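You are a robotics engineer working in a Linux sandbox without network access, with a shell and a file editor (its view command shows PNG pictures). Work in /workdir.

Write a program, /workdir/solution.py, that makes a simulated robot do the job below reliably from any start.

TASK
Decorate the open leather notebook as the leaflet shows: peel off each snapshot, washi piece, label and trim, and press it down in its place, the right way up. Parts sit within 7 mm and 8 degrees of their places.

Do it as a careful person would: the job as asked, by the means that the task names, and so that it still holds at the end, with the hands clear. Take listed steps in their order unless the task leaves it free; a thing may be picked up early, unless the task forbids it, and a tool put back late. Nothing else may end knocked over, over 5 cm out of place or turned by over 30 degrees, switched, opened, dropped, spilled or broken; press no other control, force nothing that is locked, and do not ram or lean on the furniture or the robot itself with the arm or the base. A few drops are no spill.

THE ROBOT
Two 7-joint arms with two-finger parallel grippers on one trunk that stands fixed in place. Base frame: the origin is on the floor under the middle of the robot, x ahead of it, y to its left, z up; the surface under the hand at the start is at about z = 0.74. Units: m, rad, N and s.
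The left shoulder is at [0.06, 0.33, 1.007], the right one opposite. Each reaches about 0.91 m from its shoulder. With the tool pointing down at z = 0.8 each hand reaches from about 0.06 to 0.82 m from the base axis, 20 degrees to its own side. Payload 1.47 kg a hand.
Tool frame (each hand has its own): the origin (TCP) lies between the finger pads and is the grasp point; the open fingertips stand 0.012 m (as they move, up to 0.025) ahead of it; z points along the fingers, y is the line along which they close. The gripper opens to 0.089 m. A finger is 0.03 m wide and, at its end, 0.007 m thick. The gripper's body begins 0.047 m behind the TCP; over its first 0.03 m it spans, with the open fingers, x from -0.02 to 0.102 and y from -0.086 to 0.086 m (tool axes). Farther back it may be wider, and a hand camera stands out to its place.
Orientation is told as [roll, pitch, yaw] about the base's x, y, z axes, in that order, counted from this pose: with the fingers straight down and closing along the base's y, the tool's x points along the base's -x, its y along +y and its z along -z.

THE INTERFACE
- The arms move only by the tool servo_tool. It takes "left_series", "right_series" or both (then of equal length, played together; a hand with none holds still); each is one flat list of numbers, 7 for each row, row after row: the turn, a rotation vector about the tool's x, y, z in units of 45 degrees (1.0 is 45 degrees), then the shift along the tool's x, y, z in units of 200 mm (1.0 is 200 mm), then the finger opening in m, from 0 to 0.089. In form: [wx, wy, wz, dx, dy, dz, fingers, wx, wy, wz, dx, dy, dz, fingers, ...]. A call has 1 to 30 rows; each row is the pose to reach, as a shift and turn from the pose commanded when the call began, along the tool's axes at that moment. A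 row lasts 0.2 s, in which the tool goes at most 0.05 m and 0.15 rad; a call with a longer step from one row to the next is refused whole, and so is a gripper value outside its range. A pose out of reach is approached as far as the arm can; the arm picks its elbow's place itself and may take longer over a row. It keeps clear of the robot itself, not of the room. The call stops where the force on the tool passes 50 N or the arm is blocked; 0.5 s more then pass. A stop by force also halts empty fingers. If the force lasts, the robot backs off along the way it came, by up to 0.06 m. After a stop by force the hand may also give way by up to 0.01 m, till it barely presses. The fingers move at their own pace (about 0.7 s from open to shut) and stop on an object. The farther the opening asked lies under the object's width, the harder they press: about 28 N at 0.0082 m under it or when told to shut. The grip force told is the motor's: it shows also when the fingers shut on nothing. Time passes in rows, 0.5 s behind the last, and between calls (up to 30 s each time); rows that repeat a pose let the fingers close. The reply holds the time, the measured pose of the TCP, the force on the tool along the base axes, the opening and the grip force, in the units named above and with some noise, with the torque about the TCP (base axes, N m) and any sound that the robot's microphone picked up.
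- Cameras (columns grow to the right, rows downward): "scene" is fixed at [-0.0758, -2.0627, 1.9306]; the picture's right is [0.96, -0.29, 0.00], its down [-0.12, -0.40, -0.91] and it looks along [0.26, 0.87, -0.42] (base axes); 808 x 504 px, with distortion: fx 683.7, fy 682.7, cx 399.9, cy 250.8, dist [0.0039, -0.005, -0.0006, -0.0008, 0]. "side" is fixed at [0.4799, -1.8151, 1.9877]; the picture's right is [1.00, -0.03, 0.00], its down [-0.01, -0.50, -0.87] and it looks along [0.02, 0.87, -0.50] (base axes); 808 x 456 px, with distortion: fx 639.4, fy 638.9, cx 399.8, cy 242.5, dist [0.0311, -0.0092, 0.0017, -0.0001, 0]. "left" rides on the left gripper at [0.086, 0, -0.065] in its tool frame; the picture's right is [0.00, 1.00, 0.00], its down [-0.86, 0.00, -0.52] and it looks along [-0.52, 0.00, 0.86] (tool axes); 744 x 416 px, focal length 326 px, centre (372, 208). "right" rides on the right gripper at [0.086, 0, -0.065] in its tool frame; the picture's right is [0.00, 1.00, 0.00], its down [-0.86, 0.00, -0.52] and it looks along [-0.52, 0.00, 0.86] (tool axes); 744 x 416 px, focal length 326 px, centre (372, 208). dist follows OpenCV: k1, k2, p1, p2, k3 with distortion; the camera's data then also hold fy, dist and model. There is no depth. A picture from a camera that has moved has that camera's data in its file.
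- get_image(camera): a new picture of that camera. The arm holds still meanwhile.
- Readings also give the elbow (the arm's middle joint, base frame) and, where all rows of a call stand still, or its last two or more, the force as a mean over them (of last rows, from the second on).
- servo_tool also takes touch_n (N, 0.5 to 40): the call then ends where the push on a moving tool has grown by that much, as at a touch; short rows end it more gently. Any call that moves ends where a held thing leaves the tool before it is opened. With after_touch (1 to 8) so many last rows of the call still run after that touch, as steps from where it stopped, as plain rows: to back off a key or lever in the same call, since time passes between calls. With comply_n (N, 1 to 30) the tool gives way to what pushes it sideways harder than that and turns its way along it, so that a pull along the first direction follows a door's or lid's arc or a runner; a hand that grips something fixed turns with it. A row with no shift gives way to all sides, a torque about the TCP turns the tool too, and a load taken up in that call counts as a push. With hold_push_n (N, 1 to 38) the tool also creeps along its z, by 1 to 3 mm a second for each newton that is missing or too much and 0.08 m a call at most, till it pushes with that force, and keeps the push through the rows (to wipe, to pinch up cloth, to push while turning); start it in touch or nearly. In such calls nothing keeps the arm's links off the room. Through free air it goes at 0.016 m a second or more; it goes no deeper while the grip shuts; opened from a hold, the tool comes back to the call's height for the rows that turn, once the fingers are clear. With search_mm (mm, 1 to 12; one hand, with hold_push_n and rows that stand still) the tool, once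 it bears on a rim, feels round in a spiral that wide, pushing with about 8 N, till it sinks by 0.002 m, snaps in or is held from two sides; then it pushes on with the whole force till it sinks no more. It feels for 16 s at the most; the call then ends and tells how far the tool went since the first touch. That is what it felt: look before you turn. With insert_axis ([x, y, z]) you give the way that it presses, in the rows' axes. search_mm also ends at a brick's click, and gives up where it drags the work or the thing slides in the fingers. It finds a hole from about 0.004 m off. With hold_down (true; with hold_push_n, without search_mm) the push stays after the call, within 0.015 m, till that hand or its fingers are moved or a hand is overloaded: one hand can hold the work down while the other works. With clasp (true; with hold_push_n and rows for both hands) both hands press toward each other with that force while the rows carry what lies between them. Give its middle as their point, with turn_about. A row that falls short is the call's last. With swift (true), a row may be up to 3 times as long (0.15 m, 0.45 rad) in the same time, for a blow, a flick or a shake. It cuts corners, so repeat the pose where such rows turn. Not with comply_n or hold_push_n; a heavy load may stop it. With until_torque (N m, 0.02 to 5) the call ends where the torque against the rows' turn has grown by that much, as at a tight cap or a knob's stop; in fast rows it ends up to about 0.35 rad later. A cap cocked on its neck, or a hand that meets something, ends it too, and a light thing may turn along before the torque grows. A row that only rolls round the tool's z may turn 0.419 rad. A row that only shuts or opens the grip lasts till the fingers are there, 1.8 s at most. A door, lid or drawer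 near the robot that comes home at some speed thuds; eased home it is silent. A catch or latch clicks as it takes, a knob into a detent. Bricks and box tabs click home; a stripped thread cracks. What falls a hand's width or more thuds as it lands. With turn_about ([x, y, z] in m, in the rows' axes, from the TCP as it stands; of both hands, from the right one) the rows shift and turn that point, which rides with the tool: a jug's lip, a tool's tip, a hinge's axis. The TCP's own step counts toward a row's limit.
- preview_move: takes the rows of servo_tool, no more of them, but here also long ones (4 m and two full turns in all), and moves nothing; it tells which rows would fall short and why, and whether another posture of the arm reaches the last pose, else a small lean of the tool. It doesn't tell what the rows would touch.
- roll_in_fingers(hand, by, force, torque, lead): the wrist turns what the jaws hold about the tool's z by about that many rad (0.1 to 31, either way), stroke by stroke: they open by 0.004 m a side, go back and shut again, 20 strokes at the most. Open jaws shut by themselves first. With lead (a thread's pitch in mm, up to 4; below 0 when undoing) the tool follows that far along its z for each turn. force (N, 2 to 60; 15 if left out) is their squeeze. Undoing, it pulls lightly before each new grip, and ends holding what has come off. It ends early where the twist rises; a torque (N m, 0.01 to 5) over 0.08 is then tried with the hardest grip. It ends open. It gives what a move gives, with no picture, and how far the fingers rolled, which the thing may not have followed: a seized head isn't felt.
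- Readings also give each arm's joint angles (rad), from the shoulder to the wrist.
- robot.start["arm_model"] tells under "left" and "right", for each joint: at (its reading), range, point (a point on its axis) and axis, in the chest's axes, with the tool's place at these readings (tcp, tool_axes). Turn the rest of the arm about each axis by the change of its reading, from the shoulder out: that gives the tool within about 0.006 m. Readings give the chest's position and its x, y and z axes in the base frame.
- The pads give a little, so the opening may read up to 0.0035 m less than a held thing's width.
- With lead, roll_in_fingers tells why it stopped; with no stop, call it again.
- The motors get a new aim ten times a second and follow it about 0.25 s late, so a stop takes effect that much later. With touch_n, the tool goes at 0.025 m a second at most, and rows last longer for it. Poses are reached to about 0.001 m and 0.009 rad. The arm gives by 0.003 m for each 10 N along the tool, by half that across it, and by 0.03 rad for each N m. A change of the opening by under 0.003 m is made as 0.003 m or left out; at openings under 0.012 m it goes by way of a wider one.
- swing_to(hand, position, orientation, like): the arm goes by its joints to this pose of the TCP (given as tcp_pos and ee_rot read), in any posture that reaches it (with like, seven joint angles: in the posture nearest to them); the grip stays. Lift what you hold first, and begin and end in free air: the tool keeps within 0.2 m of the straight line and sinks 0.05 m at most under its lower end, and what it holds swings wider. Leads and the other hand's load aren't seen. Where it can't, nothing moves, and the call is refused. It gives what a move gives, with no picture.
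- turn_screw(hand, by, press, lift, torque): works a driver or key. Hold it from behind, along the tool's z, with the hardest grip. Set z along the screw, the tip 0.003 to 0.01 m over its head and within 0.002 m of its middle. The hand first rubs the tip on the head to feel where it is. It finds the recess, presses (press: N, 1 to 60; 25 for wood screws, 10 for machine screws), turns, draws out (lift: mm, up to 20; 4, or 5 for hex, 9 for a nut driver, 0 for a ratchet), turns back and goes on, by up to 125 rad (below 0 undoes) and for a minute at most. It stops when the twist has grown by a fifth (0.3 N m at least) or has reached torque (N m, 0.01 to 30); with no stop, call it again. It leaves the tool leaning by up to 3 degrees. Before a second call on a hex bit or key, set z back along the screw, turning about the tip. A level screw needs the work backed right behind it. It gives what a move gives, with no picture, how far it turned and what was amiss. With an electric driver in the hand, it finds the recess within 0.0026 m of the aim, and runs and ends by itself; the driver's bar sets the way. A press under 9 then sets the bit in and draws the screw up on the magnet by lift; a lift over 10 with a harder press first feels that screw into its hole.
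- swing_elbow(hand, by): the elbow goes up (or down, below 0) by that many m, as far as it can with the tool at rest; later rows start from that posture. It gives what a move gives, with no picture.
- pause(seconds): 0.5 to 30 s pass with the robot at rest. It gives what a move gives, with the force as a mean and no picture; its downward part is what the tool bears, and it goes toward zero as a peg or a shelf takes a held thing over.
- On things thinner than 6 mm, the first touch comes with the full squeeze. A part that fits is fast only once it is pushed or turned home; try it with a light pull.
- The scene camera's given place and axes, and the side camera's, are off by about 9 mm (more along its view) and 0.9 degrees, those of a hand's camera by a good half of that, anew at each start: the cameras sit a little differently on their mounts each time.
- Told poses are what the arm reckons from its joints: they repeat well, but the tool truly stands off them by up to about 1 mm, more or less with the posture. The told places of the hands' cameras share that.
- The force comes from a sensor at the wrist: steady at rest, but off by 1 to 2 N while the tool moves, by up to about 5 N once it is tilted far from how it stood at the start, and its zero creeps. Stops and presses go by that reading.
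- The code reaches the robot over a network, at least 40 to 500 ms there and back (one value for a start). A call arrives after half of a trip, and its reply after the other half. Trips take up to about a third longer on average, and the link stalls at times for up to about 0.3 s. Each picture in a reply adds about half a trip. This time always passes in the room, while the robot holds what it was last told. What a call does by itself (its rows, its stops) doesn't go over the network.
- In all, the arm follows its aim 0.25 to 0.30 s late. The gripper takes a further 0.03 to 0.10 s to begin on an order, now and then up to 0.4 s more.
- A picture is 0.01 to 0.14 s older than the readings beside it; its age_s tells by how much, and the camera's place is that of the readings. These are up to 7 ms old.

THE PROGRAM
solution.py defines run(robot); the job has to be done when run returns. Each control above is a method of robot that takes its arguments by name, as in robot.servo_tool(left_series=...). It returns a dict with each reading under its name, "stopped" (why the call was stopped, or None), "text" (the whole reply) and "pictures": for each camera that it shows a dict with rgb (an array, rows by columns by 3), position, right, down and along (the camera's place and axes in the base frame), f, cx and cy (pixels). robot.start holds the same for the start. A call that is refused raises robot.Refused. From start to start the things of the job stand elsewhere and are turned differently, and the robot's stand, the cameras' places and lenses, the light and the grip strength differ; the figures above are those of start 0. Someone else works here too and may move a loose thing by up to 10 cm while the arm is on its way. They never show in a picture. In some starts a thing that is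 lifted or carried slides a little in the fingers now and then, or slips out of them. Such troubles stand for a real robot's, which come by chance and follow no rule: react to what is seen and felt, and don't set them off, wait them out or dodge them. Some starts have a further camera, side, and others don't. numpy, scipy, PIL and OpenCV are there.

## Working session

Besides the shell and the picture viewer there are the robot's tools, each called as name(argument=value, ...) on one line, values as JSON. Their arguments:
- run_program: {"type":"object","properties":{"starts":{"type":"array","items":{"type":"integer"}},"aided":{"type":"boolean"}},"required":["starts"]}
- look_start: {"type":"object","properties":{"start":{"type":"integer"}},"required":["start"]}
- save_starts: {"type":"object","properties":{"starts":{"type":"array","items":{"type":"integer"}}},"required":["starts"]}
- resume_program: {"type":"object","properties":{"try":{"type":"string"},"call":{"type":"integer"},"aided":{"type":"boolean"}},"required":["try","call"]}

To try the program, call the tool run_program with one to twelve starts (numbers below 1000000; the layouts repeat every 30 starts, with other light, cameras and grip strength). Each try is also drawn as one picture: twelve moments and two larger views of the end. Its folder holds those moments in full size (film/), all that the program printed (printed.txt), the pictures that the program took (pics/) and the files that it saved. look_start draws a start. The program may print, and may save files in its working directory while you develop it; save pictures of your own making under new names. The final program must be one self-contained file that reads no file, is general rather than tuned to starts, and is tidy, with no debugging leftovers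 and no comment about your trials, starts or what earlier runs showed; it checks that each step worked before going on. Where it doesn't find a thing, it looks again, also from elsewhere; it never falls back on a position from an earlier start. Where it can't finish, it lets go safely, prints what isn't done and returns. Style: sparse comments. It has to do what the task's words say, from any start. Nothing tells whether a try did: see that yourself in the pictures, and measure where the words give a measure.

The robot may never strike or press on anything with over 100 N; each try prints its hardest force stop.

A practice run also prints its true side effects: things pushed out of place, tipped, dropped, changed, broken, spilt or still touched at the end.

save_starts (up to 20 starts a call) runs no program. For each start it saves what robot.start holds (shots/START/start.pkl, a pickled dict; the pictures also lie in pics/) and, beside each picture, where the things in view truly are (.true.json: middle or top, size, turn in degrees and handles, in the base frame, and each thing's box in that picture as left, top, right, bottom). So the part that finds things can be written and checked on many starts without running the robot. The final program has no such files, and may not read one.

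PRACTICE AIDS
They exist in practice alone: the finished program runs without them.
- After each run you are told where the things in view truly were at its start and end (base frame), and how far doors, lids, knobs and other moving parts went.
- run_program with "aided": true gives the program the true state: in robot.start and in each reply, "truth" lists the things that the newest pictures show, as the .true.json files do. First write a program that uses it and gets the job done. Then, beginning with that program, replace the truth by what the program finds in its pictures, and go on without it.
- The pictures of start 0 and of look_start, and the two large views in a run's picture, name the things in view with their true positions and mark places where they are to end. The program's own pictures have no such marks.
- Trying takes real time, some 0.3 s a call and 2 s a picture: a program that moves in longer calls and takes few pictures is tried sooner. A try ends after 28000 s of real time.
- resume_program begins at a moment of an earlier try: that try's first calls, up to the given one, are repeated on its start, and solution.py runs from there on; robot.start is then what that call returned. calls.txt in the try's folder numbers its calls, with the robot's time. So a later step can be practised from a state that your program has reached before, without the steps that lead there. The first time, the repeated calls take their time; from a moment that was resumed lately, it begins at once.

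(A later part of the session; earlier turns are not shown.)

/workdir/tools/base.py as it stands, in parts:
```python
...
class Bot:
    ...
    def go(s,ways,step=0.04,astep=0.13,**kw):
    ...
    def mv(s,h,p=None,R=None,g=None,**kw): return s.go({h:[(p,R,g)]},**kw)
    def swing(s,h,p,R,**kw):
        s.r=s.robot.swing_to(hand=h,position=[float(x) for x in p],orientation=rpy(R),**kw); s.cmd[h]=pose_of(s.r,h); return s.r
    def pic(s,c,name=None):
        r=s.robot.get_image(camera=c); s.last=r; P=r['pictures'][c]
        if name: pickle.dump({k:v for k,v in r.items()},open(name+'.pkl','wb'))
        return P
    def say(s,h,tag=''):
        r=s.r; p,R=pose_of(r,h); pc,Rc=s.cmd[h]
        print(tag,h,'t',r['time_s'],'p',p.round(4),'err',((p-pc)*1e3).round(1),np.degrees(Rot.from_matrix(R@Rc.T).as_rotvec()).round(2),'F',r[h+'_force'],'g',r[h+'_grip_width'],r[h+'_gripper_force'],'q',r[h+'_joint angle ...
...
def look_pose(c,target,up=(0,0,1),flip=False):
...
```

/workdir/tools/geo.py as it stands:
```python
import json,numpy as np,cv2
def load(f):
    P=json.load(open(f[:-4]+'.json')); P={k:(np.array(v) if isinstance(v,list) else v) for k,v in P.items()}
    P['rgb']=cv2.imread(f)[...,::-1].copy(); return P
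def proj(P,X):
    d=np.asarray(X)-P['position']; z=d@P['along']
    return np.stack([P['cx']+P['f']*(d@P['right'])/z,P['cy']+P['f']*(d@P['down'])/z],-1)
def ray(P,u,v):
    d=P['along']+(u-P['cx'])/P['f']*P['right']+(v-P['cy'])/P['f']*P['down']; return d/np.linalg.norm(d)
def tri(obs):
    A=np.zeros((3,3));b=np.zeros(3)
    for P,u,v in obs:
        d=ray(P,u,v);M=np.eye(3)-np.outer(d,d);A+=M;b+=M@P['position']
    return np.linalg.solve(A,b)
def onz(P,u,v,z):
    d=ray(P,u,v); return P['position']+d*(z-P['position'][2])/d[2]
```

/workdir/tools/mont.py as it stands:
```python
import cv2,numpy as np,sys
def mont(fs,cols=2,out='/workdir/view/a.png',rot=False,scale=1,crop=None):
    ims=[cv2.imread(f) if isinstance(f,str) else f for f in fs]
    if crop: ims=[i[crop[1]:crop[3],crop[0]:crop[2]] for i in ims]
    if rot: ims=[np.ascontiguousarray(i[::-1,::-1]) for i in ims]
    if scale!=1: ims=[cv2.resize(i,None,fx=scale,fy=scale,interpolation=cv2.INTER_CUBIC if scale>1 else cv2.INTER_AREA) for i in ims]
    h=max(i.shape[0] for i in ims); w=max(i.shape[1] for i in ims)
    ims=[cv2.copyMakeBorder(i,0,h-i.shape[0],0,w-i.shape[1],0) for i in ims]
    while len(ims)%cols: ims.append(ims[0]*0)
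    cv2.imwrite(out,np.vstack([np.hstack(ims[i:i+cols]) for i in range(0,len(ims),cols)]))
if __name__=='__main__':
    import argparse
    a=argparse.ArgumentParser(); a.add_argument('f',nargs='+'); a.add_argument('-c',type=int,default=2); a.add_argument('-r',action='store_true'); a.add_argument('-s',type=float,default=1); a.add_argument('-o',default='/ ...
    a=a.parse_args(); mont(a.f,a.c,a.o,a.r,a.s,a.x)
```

run_program(starts=[0])

```text
start 0: the program ran to its end; ended at 30 s after 20 calls; force stops 0; side effects: none; picture: runs/006_start0/film.png
truly, at the start (base frame, m): small lake snapshot middle [0.648, 0.397, 0.819], turned -90.0 degrees; small meadow snapshot middle [0.636, 0.292, 0.819], turned -90.0 degrees; small sunset snapshot middle [0.636, -0.092, 0.819], turned -90.0 degrees; small snow snapshot middle [0.646, -0.197, 0.819], turned -90.0 degrees; long beige washi piece middle [0.498, 0.315, 0.787], turned 0.0 degrees; long teal washi piece middle [0.498, 0.265, 0.787], turned 0.0 degrees; long red washi piece middle [0.498, -0.065, 0.787], turned 0.0 degrees; long blue washi piece middle [0.498, -0.115, 0.787], turned 0.0 degrees; yellow caption label middle [0.635, 0.482, 0.819], turned 0.0 degrees; pink caption label middle [0.635, -0.282, 0.819], turned 0.0 degrees; stick-on wax seal middle [0.487, 0.39, 0.79], turned -90.0 degrees; stick-on gold star middle [0.488, 0.46, 0.79], turned -90.0 degrees; stick-on purple heart middle [0.487, -0.19, 0.79], turned -90.0 degrees; stick-on mint button middle [0.487, -0.26, 0.79], turned -90.0 degrees; sticker project board middle [0.555, 0.1, 0.779], turned -90.0 degrees; open leather notebook middle [0.59, 0.1, 0.75], turned -90.0 degrees
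truly, at the end (base frame, m): small lake snapshot middle [0.648, 0.397, 0.819], turned -90.0 degrees; small meadow snapshot middle [0.636, 0.292, 0.819], turned -90.0 degrees; small sunset snapshot middle [0.636, -0.092, 0.819], turned -90.0 degrees; small snow snapshot middle [0.646, -0.197, 0.819], turned -90.0 degrees; long beige washi piece middle [0.498, 0.315, 0.787], turned 0.0 degrees; long teal washi piece middle [0.498, 0.265, 0.787], turned 0.0 degrees; long red washi piece middle [0.498, -0.065, 0.787], turned 0.0 degrees; long blue washi piece middle [0.498, -0.115, 0.787], turned 0.0 degrees; yellow caption label middle [0.635, 0.482, 0.819], turned 0.0 degrees; pink caption label middle [0.635, -0.282, 0.819], turned 0.0 degrees; stick-on wax seal middle [0.487, 0.39, 0.79], turned -90.0 degrees; stick-on gold star middle [0.488, 0.46, 0.79], turned -90.0 degrees; stick-on purple heart middle [0.487, -0.19, 0.79], turned -90.0 degrees; stick-on mint button middle [0.487, -0.26, 0.79], turned -90.0 degrees; sticker project board middle [0.555, 0.1, 0.779], turned -90.0 degrees; open leather notebook middle [0.59, 0.1, 0.75], turned -90.0 degrees
 left t 6.8 p [0.4894 0.1058 0.9595] err [0. 0. 0.] [0. 0. 0.] F [-0.1, -0.1, -0.3] g 0.0 23.0 q [2.648, -1.703, -0.946, 1.876, -1.513, 2.199, -3.061] el [0.34, 0.432, 0.9991] stop None
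[ 0.5        -0.02557844  1.02677943] [-1.1102230246251565e-16, -0.8982563083828876, 1.570796326794897]
 right t 10.0 p [ 0.4791 -0.091   1.0325] err [0. 0. 0.] [0. 0. 0.] F [0.1, 0.0, 0.0] g 0.0888 0.0 q [2.342, -2.019, -0.852, 2.208, -1.463, 1.66, -3.065] el [0.2831, -0.503, 0.911] stop None
 left t 16.3 p [0.5    0.1012 0.949 ] err [ 0.   1.2 -1. ] [0.06 0.4  0.29] F [0.0, 0.4, -0.1] g 0.0 22.1 q [2.608, -1.614, -1.047, 1.84, -1.459, 2.089, -1.812] el [0.3362, 0.4401, 1.0209] stop None
 right t 20.3 p [ 0.4812 -0.0812  1.0266] err [0. 0. 0.] [0. 0. 0.] F [0.0, 0.0, 0.0] g 0.0888 0.1 q [2.354, -2.011, -0.874, 2.201, -1.482, 1.646, -3.058] el [0.286, -0.499, 0.913] stop None
 right t 25.2 p [ 0.619  -0.2006  0.9094] err [ 0.4 -0.6 -0.1] [-0.11 -0.    0.15] F [0.4, 0.1, -0.3] g 0.0888 0.2 q [2.728, -1.333, -1.477, 1.049, -1.171, 2.039, -2.402] el [0.3411, -0.3959, 1.0811] stop None
 right t 26.8 p [ 0.656  -0.1817  0.9085] err [0. 0. 0.] [0. 0. 0.] F [0.1, 0.4, -0.2] g 0.0888 0.0 q [3.067, -1.314, -1.59, 0.524, -1.25, 2.091, -2.618] el [0.3471, -0.2991, 1.08] stop None
 right t 29.6 p [ 0.4967 -0.1693  0.8808] err [ 0.7  0.7 -0.1] [ 0.23 -0.08  0.04] F [0.4, 0.0, 0.2] g 0.0888 0.1 q [2.107, -1.258, -1.374, 2.238, -1.37, 1.464, -1.904] el [0.245, -0.5409, 1.1069] stop None
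```

```bash
cd /workdir; ls runs/006_start0/ runs/006_start0/pics/*right.png; python3 tools/mont.py -r $(ls runs/006_start0/pics/*right.png | sed -n '2p;4,5p;7,9p')
```

```text
runs/006_start0/pics/000_right.png
runs/006_start0/pics/005_right.png
runs/006_start0/pics/008_right.png
runs/006_start0/pics/010_right.png
runs/006_start0/pics/012_right.png
runs/006_start0/pics/016_right.png
runs/006_start0/pics/020_right.png
runs/006_start0/pics/022_right.png
runs/006_start0/pics/024_right.png

runs/006_start0/:
a0.pkl
a1.pkl
a2.pkl
a3.pkl
a4.pkl
calls.txt
film
film.png
pics
printed.txt
solution.py
```

View /workdir/view/a.png

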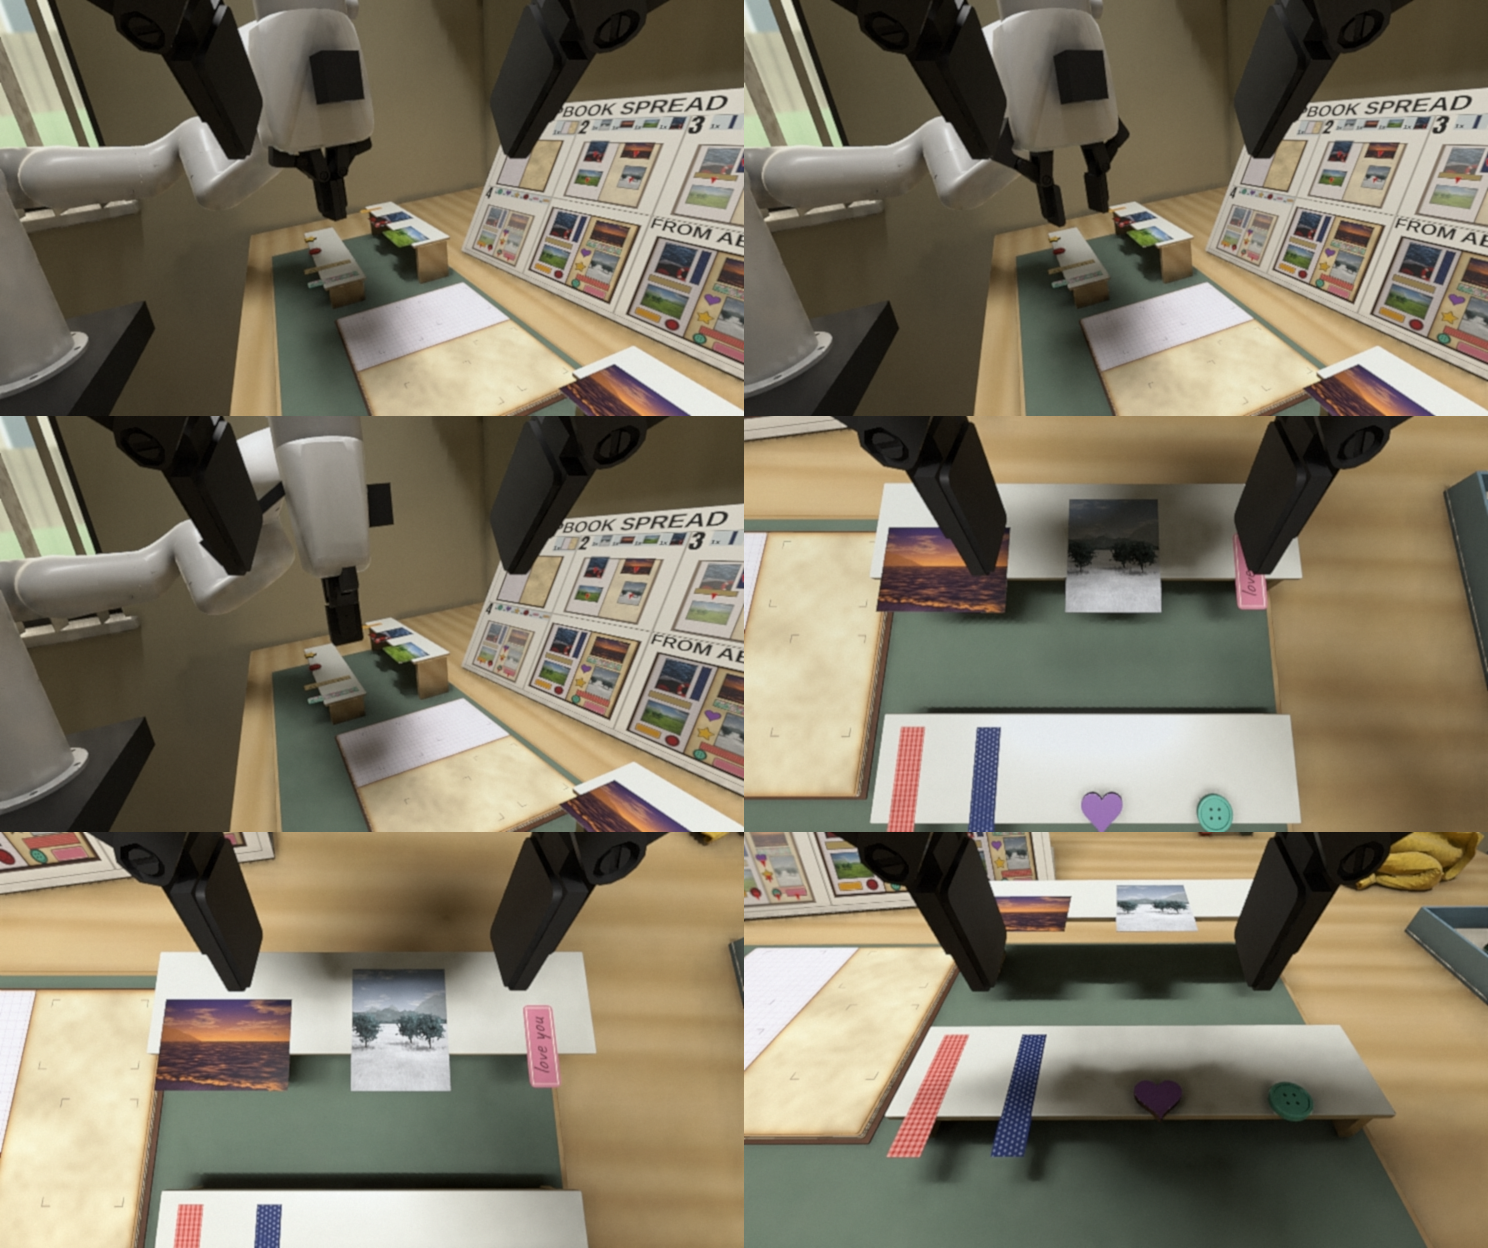

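```bash
cd /workdir; cat >> tools/geo.py <<'E'
def ortho(P,z,x0,x1,y0,y1,s):
    xs=np.arange(x1,x0,-s); ys=np.arange(y1,y0,-s)
    X=np.stack(np.broadcast_arrays(xs[:,None],ys[None,:],z),-1)
    m=proj(P,X).astype(np.float32)
    return cv2.remap(P['rgb'][...,::-1],m[...,0],m[...,1],cv2.INTER_CUBIC)
E
python3 - <<'E'
import sys; sys.path.insert(0,'tools')
from geo import *
np.set_printoptions(precision=4,suppress=True)
P=load('runs/006_start0/pics/020_right.png')
def f(P,u,v,z): return onz(P,743-u,415-v,z)-[0.59,0.1,0]
print('right back shelf',[f(P,u-744,v-416,0.819) for u,v in [(884,484),(871,578),(1302,579)]])
print('sunset',[f(P,u-744,v-416,0.819) for u,v in [(889,527),(876,611),(1007,612)]])
print('right front shelf',[f(P,u-744,v-416,0.787) for u,v in [(885,714),(871,824),(1301,823),(1289,715)]])
print('red',[f(P,u-744,v-416,0.787) for u,v in [(901,727),(924,727)]])
P=load('runs/006_start0/pics/022_right.png')
print('right back shelf',[f(P,u,v-832,0.819) for u,v in [(161,953),(148,1052),(596,1052),(581,953)]])
print('sunset',[f(P,u,v-832,0.819) for u,v in [(166,999),(155,1090),(289,1090)]])
P=load('runs/004_start0/pics/014_left.png')
print('left back',[f(P,u-744,v-832,0.819) for u,v in [(858,865),(829,941)]])
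print('left front',[f(P,u-744,v-832,0.787) for u,v in [(828,1087),(792,1202),(1283,1201),(1264,1083)]])
P=load('runs/004_start0/pics/011_left.png')
print('left front',[f(P,u,v-832,0.787) for u,v in [(187,1054),(186,1143)]],'right',[f(P,u,v-832,0.787) for u,v in [(579,1052),(583,1142)]])
print('support bottom',[f(P,u,v-832,0.747) for u,v in [(209,1060),(209,1129),(556,1060),(557,1130)]])
print('nb',[f(P,u,v-832,0.750) for u,v in [(247,1127),(516,1127)]])
print('marks',[f(P,u,v-832,0.753) for u,v in [(267,886),(339,886),(267,981),(339,981),(267,1016),(362,1016),(267,1084),(362,1084),(398,886),(491,886),(398,953),(491,953),(426,982),(497,982),(426,1074),(497,1074)]])
E
cat > tools/kin.py <<'E'
import numpy as np,pickle
def skew(a): return np.array([[0,-a[2],a[1]],[a[2],0,-a[0]],[-a[1],a[0],0]])
from scipy.spatial.transform import Rotation as Rot
class Arm:
    def __init__(s,start,h):
        m=start['arm_model'][h]; s.at=np.array(m['at']); s.lo,s.hi=np.array(m['range']).T
        s.pt=np.array(m['point'])+start['chest position']; s.ax=np.array(m['axis']); s.ax/=np.linalg.norm(s.ax,axis=1)[:,None]
        s.tcp=np.array(m['tcp'])+start['chest position']; s.R=np.array(m['tool_axes']).T
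        s.K=[skew(a) for a in s.ax]; s.K2=[k@k for k in s.K]
    def fk(s,q):
        R=np.eye(3); t=np.zeros(3); P=[];A=[]
        for i in range(7):
            P.append(R@s.pt[i]+t); A.append(R@s.ax[i]); d=q[i]-s.at[i]
            Ri=np.eye(3)+np.sin(d)*s.K[i]+(1-np.cos(d))*s.K2[i]
            t=t+R@(s.pt[i]-Ri@s.pt[i]); R=R@Ri
        return R@s.tcp+t,R@s.R,np.array(P),np.array(A)
    def ik(s,p,R,q,margin=0.05,it=60):
        q=np.array(q,float)
        for k in range(it):
            pc,Rc,P,A=s.fk(q)
            e=np.r_[p-pc,0.3*Rot.from_matrix(R@Rc.T).as_rotvec()]
            if np.linalg.norm(e)<2e-4: return q,0.
            J=np.vstack([np.cross(A,pc-P).T,0.3*A.T])
            free=np.ones(7,bool)
            for _ in range(3):
                Jf=J*free
                dq=Jf.T@np.linalg.solve(Jf@Jf.T+1e-4*np.eye(6),e)
                bad=((q<=s.lo+margin+1e-6)&(dq<0))|((q>=s.hi-margin-1e-6)&(dq>0))
                if not bad.any(): break
                free&=~bad
            dq*=min(1,0.4/np.abs(dq).max())
            q=np.clip(q+dq,s.lo+margin,s.hi-margin)
        return q,np.linalg.norm(e)
E
```

```text
right back shelf [array([ 0.0898, -0.1588,  0.819 ]), array([ 0.0295, -0.1598,  0.819 ]), array([ 0.0299, -0.4083,  0.819 ])]
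sunset [array([ 0.0614, -0.1658,  0.819 ]), array([ 0.01  , -0.1655,  0.819 ]), array([ 0.0097, -0.2395,  0.819 ])]
right front shelf [array([-0.0487, -0.1567,  0.787 ]), array([-0.1113, -0.1572,  0.787 ]), array([-0.11  , -0.4108,  0.787 ]), array([-0.0484, -0.4098,  0.787 ])]
red [array([-0.0565, -0.1677,  0.787 ]), array([-0.0564, -0.182 ,  0.787 ])]
right back shelf [array([ 0.0929, -0.1574,  0.819 ]), array([ 0.0337, -0.1577,  0.819 ]), array([ 0.0342, -0.4073,  0.819 ]), array([ 0.0935, -0.4061,  0.819 ])]
sunset [array([ 0.0645, -0.1639,  0.819 ]), array([ 0.0128, -0.1643,  0.819 ]), array([ 0.0129, -0.2373,  0.819 ])]
left back [array([0.098 , 0.4014, 0.819 ]), array([0.0363, 0.4017, 0.819 ])]
left front [array([-0.0459,  0.4031,  0.787 ]), array([-0.1085,  0.4029,  0.787 ]), array([-0.1084,  0.1395,  0.787 ]), array([-0.0441,  0.1391,  0.787 ])]
left front [array([-0.0467,  0.1327,  0.787 ]), array([-0.1104,  0.1326,  0.787 ])] right [array([-0.0448, -0.1497,  0.787 ]), array([-0.1092, -0.1519,  0.787 ])]
support bottom [array([-0.0527,  0.1366,  0.747 ]), array([-0.1106,  0.136 ,  0.747 ]), array([-0.0523, -0.1558,  0.747 ]), array([-0.111, -0.156,  0.747])]
nb [array([-0.1081,  0.103 ,  0.75  ]), array([-0.1078, -0.1203,  0.75  ])]
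marks [array([0.0924, 0.087 , 0.753 ]), array([0.0925, 0.027 , 0.753 ]), array([0.013 , 0.0864, 0.753 ]), array([0.0131, 0.0267, 0.753 ]), array([-0.0161,  0.0861,  0.753 ]), array([-0.016 ,  0.0076,  0.753 ]), array([-0.0721,  0.0857,  0.753 ]), array([-0.072 ,  0.0075,  0.753 ]), array([ 0.0926, -0.0222,  0.753 ]), array([ 0.0927, -0.0996,  0.753 ]), array([ 0.0364, -0.0221,  0.753 ]), array([ 0.0366, -0.0993,  0.753 ]), array([ 0.0123, -0.0453,  0.753 ]), array([ 0.0124, -0.1041,  0.753 ]), array([-0.0637, -0.0452,  0.753 ]), array([-0.0636, -0.1037,  0.753 ])]
```

```bash
cd /workdir; cat >> tools/base.py <<'E'
def slant(bearing,dip,side):
    b,d=np.radians([bearing,dip])
    z=np.array([np.cos(d)*np.cos(b),np.cos(d)*np.sin(b),-np.sin(d)]); x=side*np.array([-np.sin(b),np.cos(b),0])
    return np.column_stack([x,np.cross(z,x),z])
E
cat > exp/feas.py <<'E'
import sys; sys.path.insert(0,'/workdir/tools')
from kin import *; from base import *
st=pickle.load(open('/workdir/shots/0/start.pkl','rb'))
arms={h:Arm(st,h) for h in('left','right')}
parts={'lake':((.018,.297,.819),(.0574-.04,.0624),0),'meadow':((.018,.192,.819),(-.0413-.028,.0554),0),'sunset':((.018,-.192,.819),(.067-.028,-.055),0),'snow':((.018,-.297,.819),(-.0237-.038,-.068),0),
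'beige':((-.132,.215,.787),(.0024,.098),-90),'teal':((-.132,.165,.787),(.027,-.015),-90),'red':((-.132,-.165,.787),(-.0715,-.02),-90),'blue':((-.132,-.215,.787),(.018,.017),0),
'yellow':((.02,.382,.819),(-.086,.098),-90),'pink':((.02,-.382,.819),(-.093,-.048),-90)}
rng=np.random.default_rng(0)
def feas(h,p,R):
    a=arms[h]; best=None
    for k in range(8):
        q=a.at+rng.normal(size=7)*[.5,.3,.5,.3,1,.5,0]; q[6]=rng.uniform(-3,3)
        q,e=a.ik(p,R,q,margin=0.1,it=40)
        if e==0:
            P=a.fk(q)[2]
            if P[3][2]>0.92: return True
    return False
for N in [(.59,.15),(.59,0),(.54,-.05),(.44,-.05),(.44,.1),(.49,.15)]:
    print(N)
    for n,(g,t,b) in parts.items():
        o=''
        for h in arms:
            for s in (1,-1):
                R=slant(0,35,s); f1=feas(h,np.array([N[0]+g[0],N[1]+g[1],g[2]])-0.012*R[:,2],R)
                R=slant(b,50,s); f2=feas(h,np.array([N[0]+t[0],N[1]+t[1],0.76])-0.012*R[:,2],R)
                o+=f' {h[0]}{s:+d}:{int(f1)}{int(f2)}'
        print('  %7s'%n,o)
E
time python3 exp/feas.py
```

```text
(0.59, 0.15)
     lake  l+1:11 l-1:11 r+1:01 r-1:01
   meadow  l+1:11 l-1:11 r+1:01 r-1:01
   sunset  l+1:11 l-1:11 r+1:11 r-1:11
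     snow  l+1:11 l-1:11 r+1:11 r-1:11
    beige  l+1:11 l-1:11 r+1:00 r-1:00
     teal  l+1:11 l-1:11 r+1:10 r-1:10
      red  l+1:11 l-1:11 r+1:10 r-1:10
     blue  l+1:11 l-1:11 r+1:11 r-1:11
   yellow  l+1:11 l-1:11 r+1:00 r-1:00
     pink  l+1:11 l-1:11 r+1:10 r-1:10
(0.59, 0)
     lake  l+1:11 l-1:11 r+1:11 r-1:11
   meadow  l+1:11 l-1:11 r+1:11 r-1:11
   sunset  l+1:11 l-1:11 r+1:11 r-1:11
     snow  l+1:11 l-1:11 r+1:11 r-1:11
    beige  l+1:11 l-1:11 r+1:10 r-1:10
     teal  l+1:11 l-1:11 r+1:10 r-1:10
      red  l+1:11 l-1:11 r+1:11 r-1:11
     blue  l+1:11 l-1:11 r+1:11 r-1:11
   yellow  l+1:11 l-1:11 r+1:00 r-1:00
     pink  l+1:01 l-1:01 r+1:11 r-1:11
(0.54, -0.05)
     lake  l+1:11 l-1:11 r+1:11 r-1:11
   meadow  l+1:11 l-1:11 r+1:11 r-1:11
   sunset  l+1:11 l-1:11 r+1:11 r-1:11
     snow  l+1:01 l-1:01 r+1:11 r-1:11
    beige  l+1:11 l-1:11 r+1:10 r-1:10
     teal  l+1:11 l-1:11 r+1:11 r-1:11
      red  l+1:11 l-1:11 r+1:11 r-1:11
     blue  l+1:11 l-1:11 r+1:11 r-1:11
   yellow  l+1:11 l-1:11 r+1:01 r-1:01
     pink  l+1:01 l-1:01 r+1:11 r-1:11
(0.44, -0.05)
     lake  l+1:11 l-1:11 r+1:11 r-1:11
   meadow  l+1:11 l-1:11 r+1:11 r-1:11
   sunset  l+1:11 l-1:11 r+1:11 r-1:11
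     snow  l+1:11 l-1:11 r+1:11 r-1:11
    beige  l+1:11 l-1:11 r+1:11 r-1:11
     teal  l+1:11 l-1:11 r+1:11 r-1:11
      red  l+1:11 l-1:11 r+1:11 r-1:11
     blue  l+1:11 l-1:11 r+1:01 r-1:11
   yellow  l+1:11 l-1:11 r+1:11 r-1:11
     pink  l+1:01 l-1:01 r+1:11 r-1:11
(0.44, 0.1)
     lake  l+1:11 l-1:11 r+1:01 r-1:01
   meadow  l+1:11 l-1:11 r+1:11 r-1:11
   sunset  l+1:11 l-1:11 r+1:11 r-1:11
     snow  l+1:11 l-1:11 r+1:11 r-1:11
    beige  l+1:01 l-1:01 r+1:10 r-1:10
     teal  l+1:11 l-1:01 r+1:11 r-1:11
      red  l+1:11 l-1:11 r+1:11 r-1:11
     blue  l+1:11 l-1:11 r+1:11 r-1:11
   yellow  l+1:11 l-1:11 r+1:00 r-1:00
     pink  l+1:11 l-1:11 r+1:11 r-1:11
(0.49, 0.15)
     lake  l+1:11 l-1:11 r+1:01 r-1:01
   meadow  l+1:11 l-1:11 r+1:11 r-1:11
   sunset  l+1:11 l-1:11 r+1:11 r-1:11
     snow  l+1:11 l-1:11 r+1:11 r-1:11
    beige  l+1:01 l-1:01 r+1:10 r-1:10
     teal  l+1:01 l-1:01 r+1:10 r-1:10
      red  l+1:11 l-1:11 r+1:10 r-1:10
     blue  l+1:11 l-1:11 r+1:11 r-1:11
   yellow  l+1:11 l-1:11 r+1:00 r-1:00
     pink  l+1:11 l-1:11 r+1:11 r-1:11
real	0m7.247s
user	0m6.816s
sys	0m0.147s
```

```bash
cd /workdir; cat > tools/mk.sh <<'E'
#!/bin/bash
cat /workdir/tools/base.py /workdir/tools/kin.py /workdir/tools/more.py "$@" > /workdir/solution.py
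E
cat > tools/more.py <<'E'
np.set_printoptions(precision=4,suppress=True,linewidth=200)
def posture(a,h,p,R,n=12,seed=0):
    rng=np.random.default_rng(seed); best=(1e9,None)
    for k in range(n):
        q=np.array([0.4,0.3,-0.2,1.6,0,1.1,0])+rng.normal(size=7)*[.5,.3,.4,.3,1,.4,0]; q[6]=rng.uniform(-3,3)
        q,e=a.ik(p,R,q,margin=0.1,it=40)
        if e==0:
            P=a.fk(q)[2]; m=np.minimum(q-a.lo,a.hi-q)
            c=-5*P[3][2]+np.sum(np.maximum(0,0.8-m)**2)+0.05*q[4]**2+0.05*q[2]**2+(q[5]<0)*1
            if c<best[0]: best=(c,q)
    return best[1]
def goto(b,h,p,R):
    q=posture(Arm(b.robot.start,h),h,np.array(p),R); print('like',q)
    b.swing(h,p,R,like=[float(x) for x in q]); b.mv(h,p,R); b.say(h,'swing')
def tr(b,key,r=None):
    for t in (r or b.last).get('truth',[]):
        if key in t['name']: print('   TRUE',t['name'],t['centre'],t['size'],t['yaw'],t['tilt'],t['foot_top_z']); return t
E
cat > exp/e4.py <<'E'
def run(robot):
    b=Bot(robot); N=np.array([0.49,0,0])
    def snap(tag,own=False):
        b.say('left',tag); b.pic('right'); tr(b,'meadow')
        if own: b.pic('left')
    R=slant(0,30,1); z=R[:,2]
    tip=N+[0.036,0.192,0.819]
    p=tip-0.025*z
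    goto(b,'left',p-0.05*z+[0,0,0.1],R)
    pr,Rr=look_pose(np.array((0.53,0.0,0.87)),(0.52,0.2,0.80))
    goto(b,'right',pr+[0,0,0.05],Rr); b.mv('right',pr,Rr)
    b.go({'left':[(p-[0.04,0,-0.005],R,0.028)]}); snap('pre',True)
    b.mv('left',p,R,step=0.01); snap('in',True)
    b.mv('left',g=0.0); snap('shut',True)
    for d in [(0,0,0.005),(0.002,0,0.012),(0.004,0,0.02),(0.008,0,0.03),(0.01,0,0.045),(0.01,0,0.07)]:
        b.mv('left',p+d,R,step=0.004); snap('lift')
    b.pic('left')
E
tools/mk.sh exp/e4.py
```

```text
(no output)
```

run_program(starts=[8], aided=true)

```text
start 8: the program ran to its end; ended at 31 s after 27 calls; force stops 0; side effects: spread meadow is still touched; picture: runs/007_start8/film.png
truly, at the start (base frame, m): small lake snapshot middle [0.548, 0.297, 0.819], turned -90.0 degrees; small meadow snapshot middle [0.536, 0.192, 0.819], turned -90.0 degrees; small sunset snapshot middle [0.536, -0.192, 0.819], turned -90.0 degrees; small snow snapshot middle [0.546, -0.297, 0.819], turned -90.0 degrees; long beige washi piece middle [0.398, 0.215, 0.787], turned 0.0 degrees; long teal washi piece middle [0.398, 0.165, 0.787], turned 0.0 degrees; long red washi piece middle [0.398, -0.165, 0.787], turned 0.0 degrees; long blue washi piece middle [0.398, -0.215, 0.787], turned 0.0 degrees; yellow caption label middle [0.535, 0.382, 0.819], turned 0.0 degrees; pink caption label middle [0.535, -0.382, 0.819], turned 0.0 degrees; stick-on wax seal middle [0.387, 0.29, 0.79], turned -90.0 degrees; stick-on gold star middle [0.388, 0.36, 0.79], turned -90.0 degrees; stick-on purple heart middle [0.387, -0.29, 0.79], turned -90.0 degrees; stick-on mint button middle [0.387, -0.36, 0.79], turned -90.0 degrees; sticker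 project board middle [0.455, 0.0, 0.779], turned -90.0 degrees; open leather notebook middle [0.49, 0.0, 0.75], turned -90.0 degrees
truly, at the end (base frame, m): small lake snapshot middle [0.551, 0.297, 0.819], turned -90.0 degrees; small meadow snapshot middle [0.546, 0.192, 0.883], turned -90.0 degrees; small sunset snapshot middle [0.537, -0.192, 0.819], turned -90.0 degrees; small snow snapshot middle [0.547, -0.297, 0.819], turned -90.0 degrees; long beige washi piece middle [0.4, 0.215, 0.787], turned 0.0 degrees; long teal washi piece middle [0.4, 0.165, 0.787], turned 0.0 degrees; long red washi piece middle [0.399, -0.165, 0.787], turned 0.0 degrees; long blue washi piece middle [0.399, -0.215, 0.787], turned 0.0 degrees; yellow caption label middle [0.538, 0.382, 0.819], turned 0.0 degrees; pink caption label middle [0.535, -0.382, 0.819], turned 0.0 degrees; stick-on wax seal middle [0.39, 0.29, 0.79], turned -90.0 degrees; stick-on gold star middle [0.391, 0.36, 0.79], turned -90.0 degrees; stick-on purple heart middle [0.388, -0.29, 0.79], turned -90.0 degrees; stick-on mint button middle [0.387, -0.36, 0.79], turned -90.0 degrees; open leather notebook middle [0.492, 0.0, 0.75], turned -90.0 degrees; sticker project board middle [0.457, 0.0, 0.779], turned -90.0 degrees
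 [0.0959, 0.311, 1.3019] stop None
   TRUE small meadow snapshot [0.536, 0.192, 0.819] [0.078, 0.056, 0.0] -90.0 0 [0.819, 0.819]
in left t 16.4 p [0.5047 0.1924 0.8318] err [0.4 0.4 0.3] [-0.11  0.41 -0.07] F [0.3, 0.1, -0.1] g 0.0276 0.0 q [0.351, 0.077, 0.056, 2.62, -2.541, 0.649, -1.861] el [0.1288, 0.3019, 1.295] stop None
   TRUE small meadow snapshot [0.536, 0.192, 0.819] [0.078, 0.056, 0.0] -90.0 0 [0.819, 0.819]
shut left t 18.6 p [0.5027 0.1922 0.8325] err [-1.6  0.2  1. ] [ 0.    0.3  -0.07] F [-2.6, 1.2, 3.5] g 0.0005 23.4 q [0.353, 0.07, 0.058, 2.627, -2.538, 0.653, -1.862] el [0.1269, 0.302, 1.2958] stop None
   TRUE small meadow snapshot [0.537, 0.192, 0.824] [0.078, 0.056, 0.0] -90.0 0 [0.819, 0.829]
lift left t 20.6 p [0.5029 0.1922 0.833 ] err [-1.4  0.2 -3.5] [ 0.    0.99 -0.07] F [0.5, -1.4, -9.4] g 0.0005 23.6 q [0.349, 0.066, 0.056, 2.62, -2.531, 0.628, -1.874] el [0.1261, 0.303, 1.2959] stop None
   TRUE small meadow snapshot [0.537, 0.192, 0.824] [0.078, 0.056, 0.0] -90.0 0 [0.819, 0.829]
lift left t 22.2 p [0.5095 0.1914 0.8492] err [0. 0. 0.] [0. 0. 0.] F [1.6, 1.1, 0.8] g 0.0005 23.3 q [0.346, 0.033, 0.052, 2.611, -2.517, 0.614, -1.897] el [0.1179, 0.3061, 1.298] stop None
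   TRUE small meadow snapshot [0.54, 0.192, 0.832] [0.078, 0.056, 0.0] -90.0 26 [0.819, 0.844]
lift left t 23.6 p [0.5049 0.1921 0.846 ] err [0. 0. 0.] [0. 0. 0.] F [0.3, 0.0, -0.1] g 0.0005 24.1 q [0.346, 0.03, 0.052, 2.62, -2.517, 0.607, -1.897] el [0.117, 0.3069, 1.2979] stop None
   TRUE small meadow snapshot [0.538, 0.192, 0.831] [0.078, 0.056, 0.0] -90.0 23 [0.819, 0.842]
lift left t 25.7 p [0.5122 0.1924 0.8616] err [-0.1  0.4  0.1] [ 0.4   0.3  -0.13] F [0.2, 0.1, -0.1] g 0.0005 23.5 q [0.337, 0.0, 0.045, 2.597, -2.487, 0.56, -1.955] el [0.109, 0.31, 1.3002] stop None
   TRUE small meadow snapshot [0.544, 0.192, 0.843] [0.078, 0.056, 0.0] -90.0 31 [0.829, 0.858]
lift left t 27.7 p [0.5143 0.1923 0.8764] err [-0.   0.3 -0.1] [ 0.4   0.3  -0.13] F [0.1, 0.1, -0.3] g 0.0005 23.6 q [0.33, -0.04, 0.04, 2.588, -2.459, 0.52, -1.998] el [0.0981, 0.315, 1.302] stop None
   TRUE small meadow snapshot [0.546, 0.192, 0.858] [0.078, 0.056, 0.0] -90.0 31 [0.843, 0.873]
lift left t 30.3 p [0.5148 0.1918 0.9018] err [ 0.5 -0.2  0.3] [ 0.4   0.3  -0.13] F [0.2, -0.2, -0.2] g 0.0005 23.1 q [0.318, -0.112, 0.037, 2.583, -2.391, 0.454, -2.087] el [0.078, 0.322, 1.304] stop None
   TRUE small meadow snapshot [0.547, 0.192, 0.883] [0.078, 0.056, 0.0] -90.0 31 [0.869, 0.898]
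```

```bash
cd /workdir; head -c 1200 runs/007_start8/printed.txt; python3 tools/mont.py -r $(ls runs/007_start8/pics/*right.png | sed -n '3,5p;6p;10p') $(ls runs/007_start8/pics/*left.png | sed -n '3,5p')
```

```text
like [ 0.2952 -0.448   0.064   2.7447 -2.0822  0.3334 -2.3989]
swing left t 4.2 p [0.4615 0.191  0.9567] err [ 0.5 -1.   0.2] [-0.   0.3  0.1] F [0.3, 0.1, -0.1] g 0.0888 0.0 q [0.269, -0.445, 0.091, 2.738, -2.068, 0.321, -2.405] el [-0.0169, 0.3459, 1.2939] stop None
like [0.4474 0.4057 0.196  1.8075 0.8173 0.7066 1.5563]
swing right t 10.8 p [0.5246 0.1085 0.9248] err [-0.   0.9  0. ] [-0.04  0.09  0.2 ] F [-0.1, 0.0, -0.2] g 0.0888 0.1 q [0.456, 0.408, 0.187, 1.803, 0.817, 0.712, 1.557] el [0.203, -0.2489, 1.255] stop None
pre left t 13.7 p [0.4642 0.1914 0.8364] err [-0.1 -0.6 -0.1] [-0.11  0.3  -0.13] F [0.4, 0.1, 0.0] g 0.0276 0.1 q [0.384, -0.04, 0.086, 2.747, -2.473, 0.672, -1.871] el [0.0959, 0.311, 1.3019] stop None
   TRUE small meadow snapshot [0.536, 0.192, 0.819] [0.078, 0.056, 0.0] -90.0 0 [0.819, 0.819]
in left t 16.4 p [0.5047 0.1924 0.8318] err [0.4 0.4 0.3] [-0.11  0.41 -0.07] F [0.3, 0.1, -0.1] g 0.0276 0.0 q [0.351, 0.077, 0.056, 2.62, -2.541, 0.649, -1.861] el [0.1288, 0.3019, 1.295] stop None
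   TRUE small meadow snapshot [0.536, 0.192, 0.819] [0.078, 0.056, 0.0] -90.0 0 [0.819, 0.819]
shut left t 18.6 p [0.5027 0.1922 0.8325] err [-1.6  0.2  1. ] [ 0.    0.3
```

View /workdir/view/a.png

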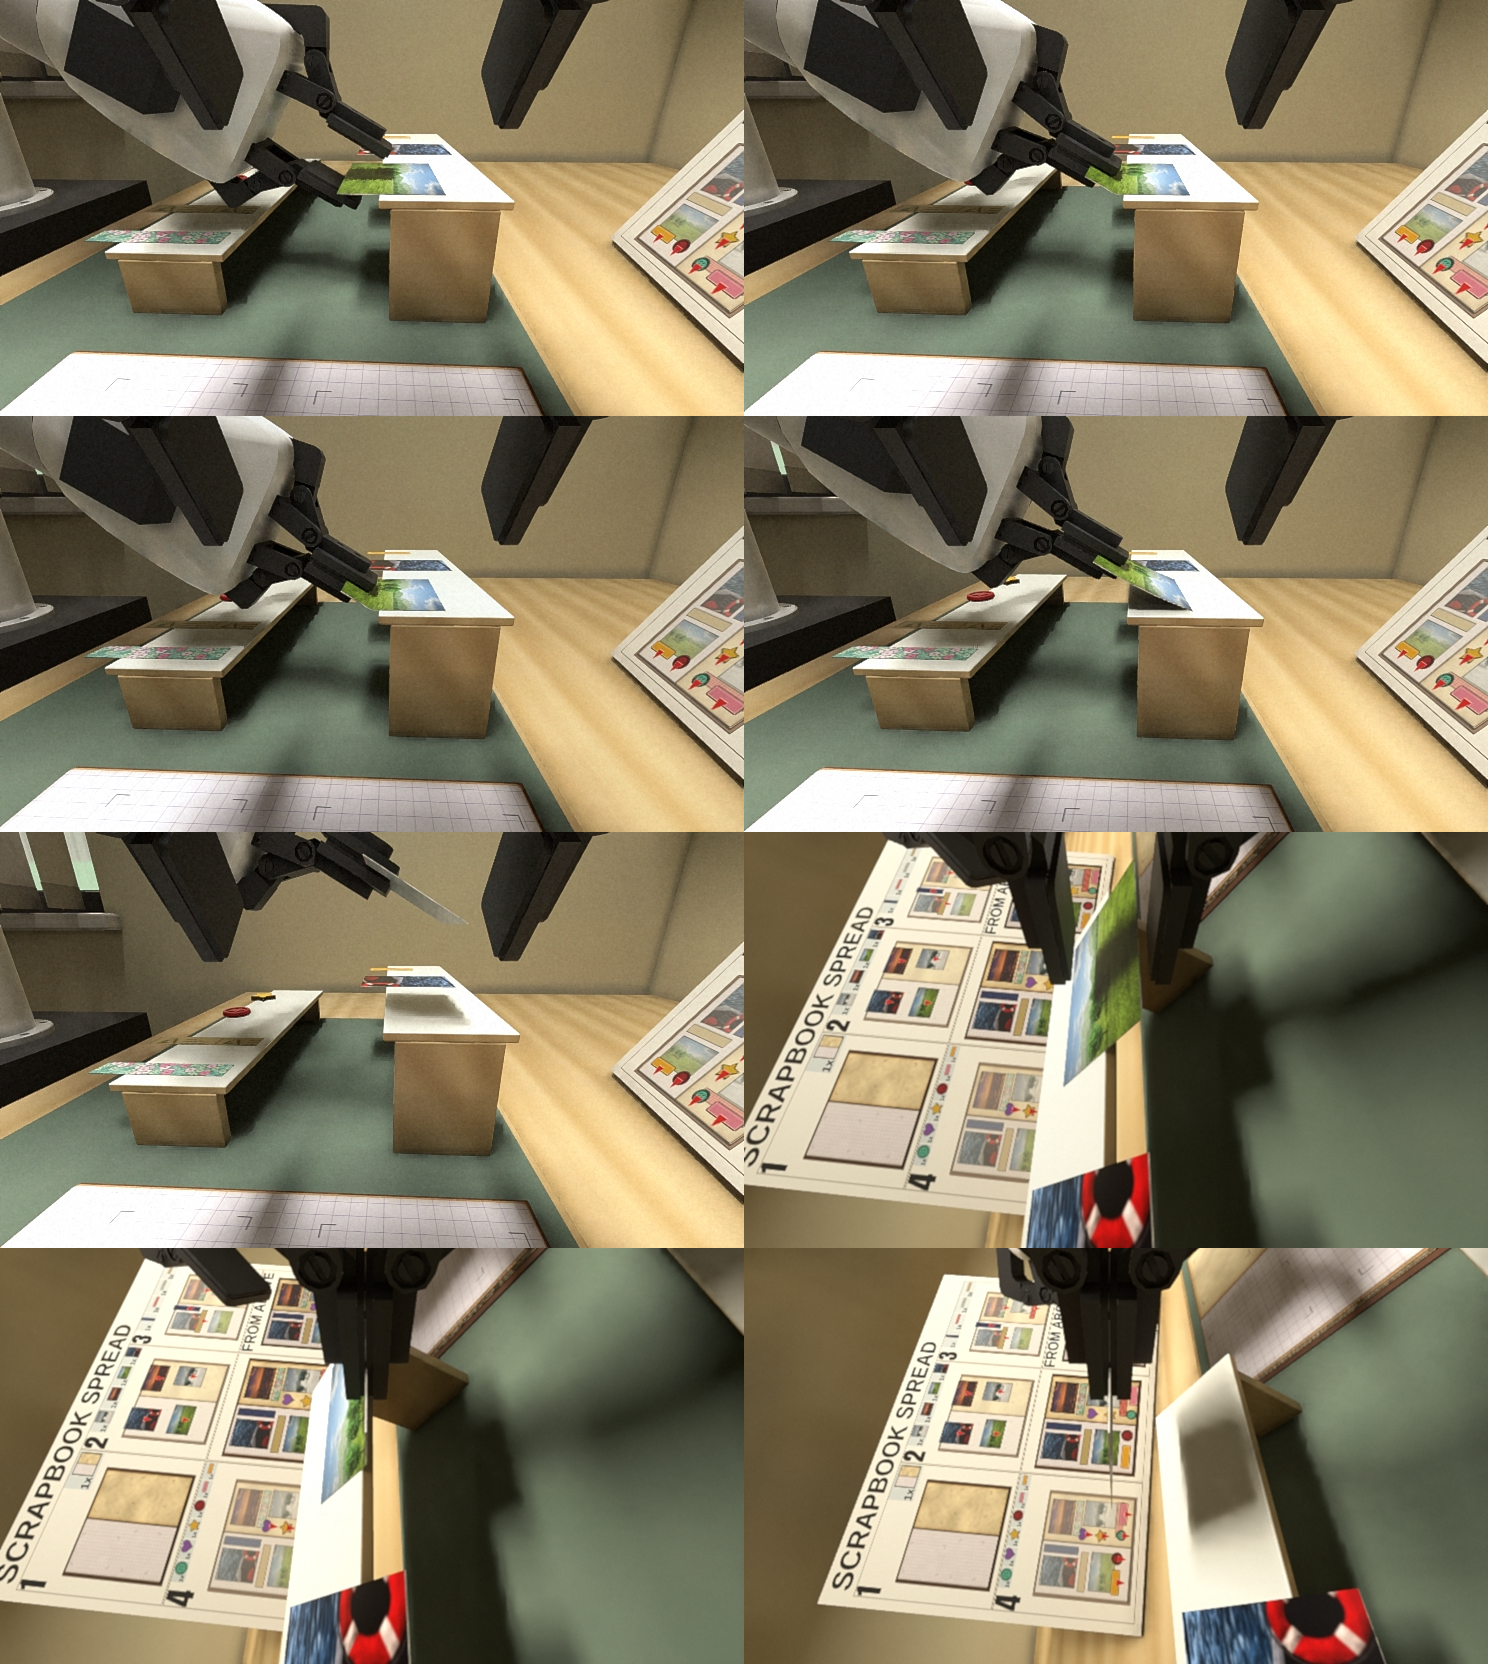

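```bash
cd /workdir; tail -3 runs/007_start8/calls.txt; cat > exp/e5.py <<'E'
def run(robot):
    b=Bot(robot); b.g['left']=0.0; N=np.array([0.492,0,0])
    def snap(tag,own=False):
        b.say('left',tag); b.pic('right'); tr(b,'meadow')
        if own: b.pic('left')
    pr,Rr=look_pose(np.array((0.46,-0.125,0.84)),(0.45,0.055,0.775))
    b.go({'right':[(pr+[0,0,0.05],Rr),(pr,Rr)]}); b.say('right')
    far=N+[-0.0413+0.028,0.0554,0.753]; Lf=0.038
    R=slant(0,45,1); z=R[:,2]
    p=far-(Lf+0.025)*z
    b.go({'left':[(p+[0,0,0.11],R),(p+[0,0,0.004],R)]}); snap('above')
    b.mv('left',p,R,step=0.002); snap('touch')
    for h in (0.022,0.017,0.012,0.009,0.007):
        tip=far+[-np.sqrt(Lf**2-h*h)+0.001*(0.027-h)/0.02,0,h]
        b.mv('left',tip-0.025*z,R,step=0.002); snap('h%.3f'%h,h<0.008)
    tr(b,'notebook')
E
tools/mk.sh exp/e5.py; sed -i 's/s.g={h:min(0.089,s.r\[h+._grip_width.\]) for h in s.cmd}/s.g={h:(min(0.089,s.r[h+"_grip_width"]) if s.r[h+"_gripper_force"]<5 else 0.0) for h in s.cmd}/' tools/base.py; tools/mk.sh exp/e5.py; grep -n "s.g=" tools/base.py
```

```text
25 30.3 s servo_tool
26 30.7 s get_image
27 31.1 s get_image
10:        s.g={h:(min(0.089,s.r[h+"_grip_width"]) if s.r[h+"_gripper_force"]<5 else 0.0) for h in s.cmd}; s.n=0
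```

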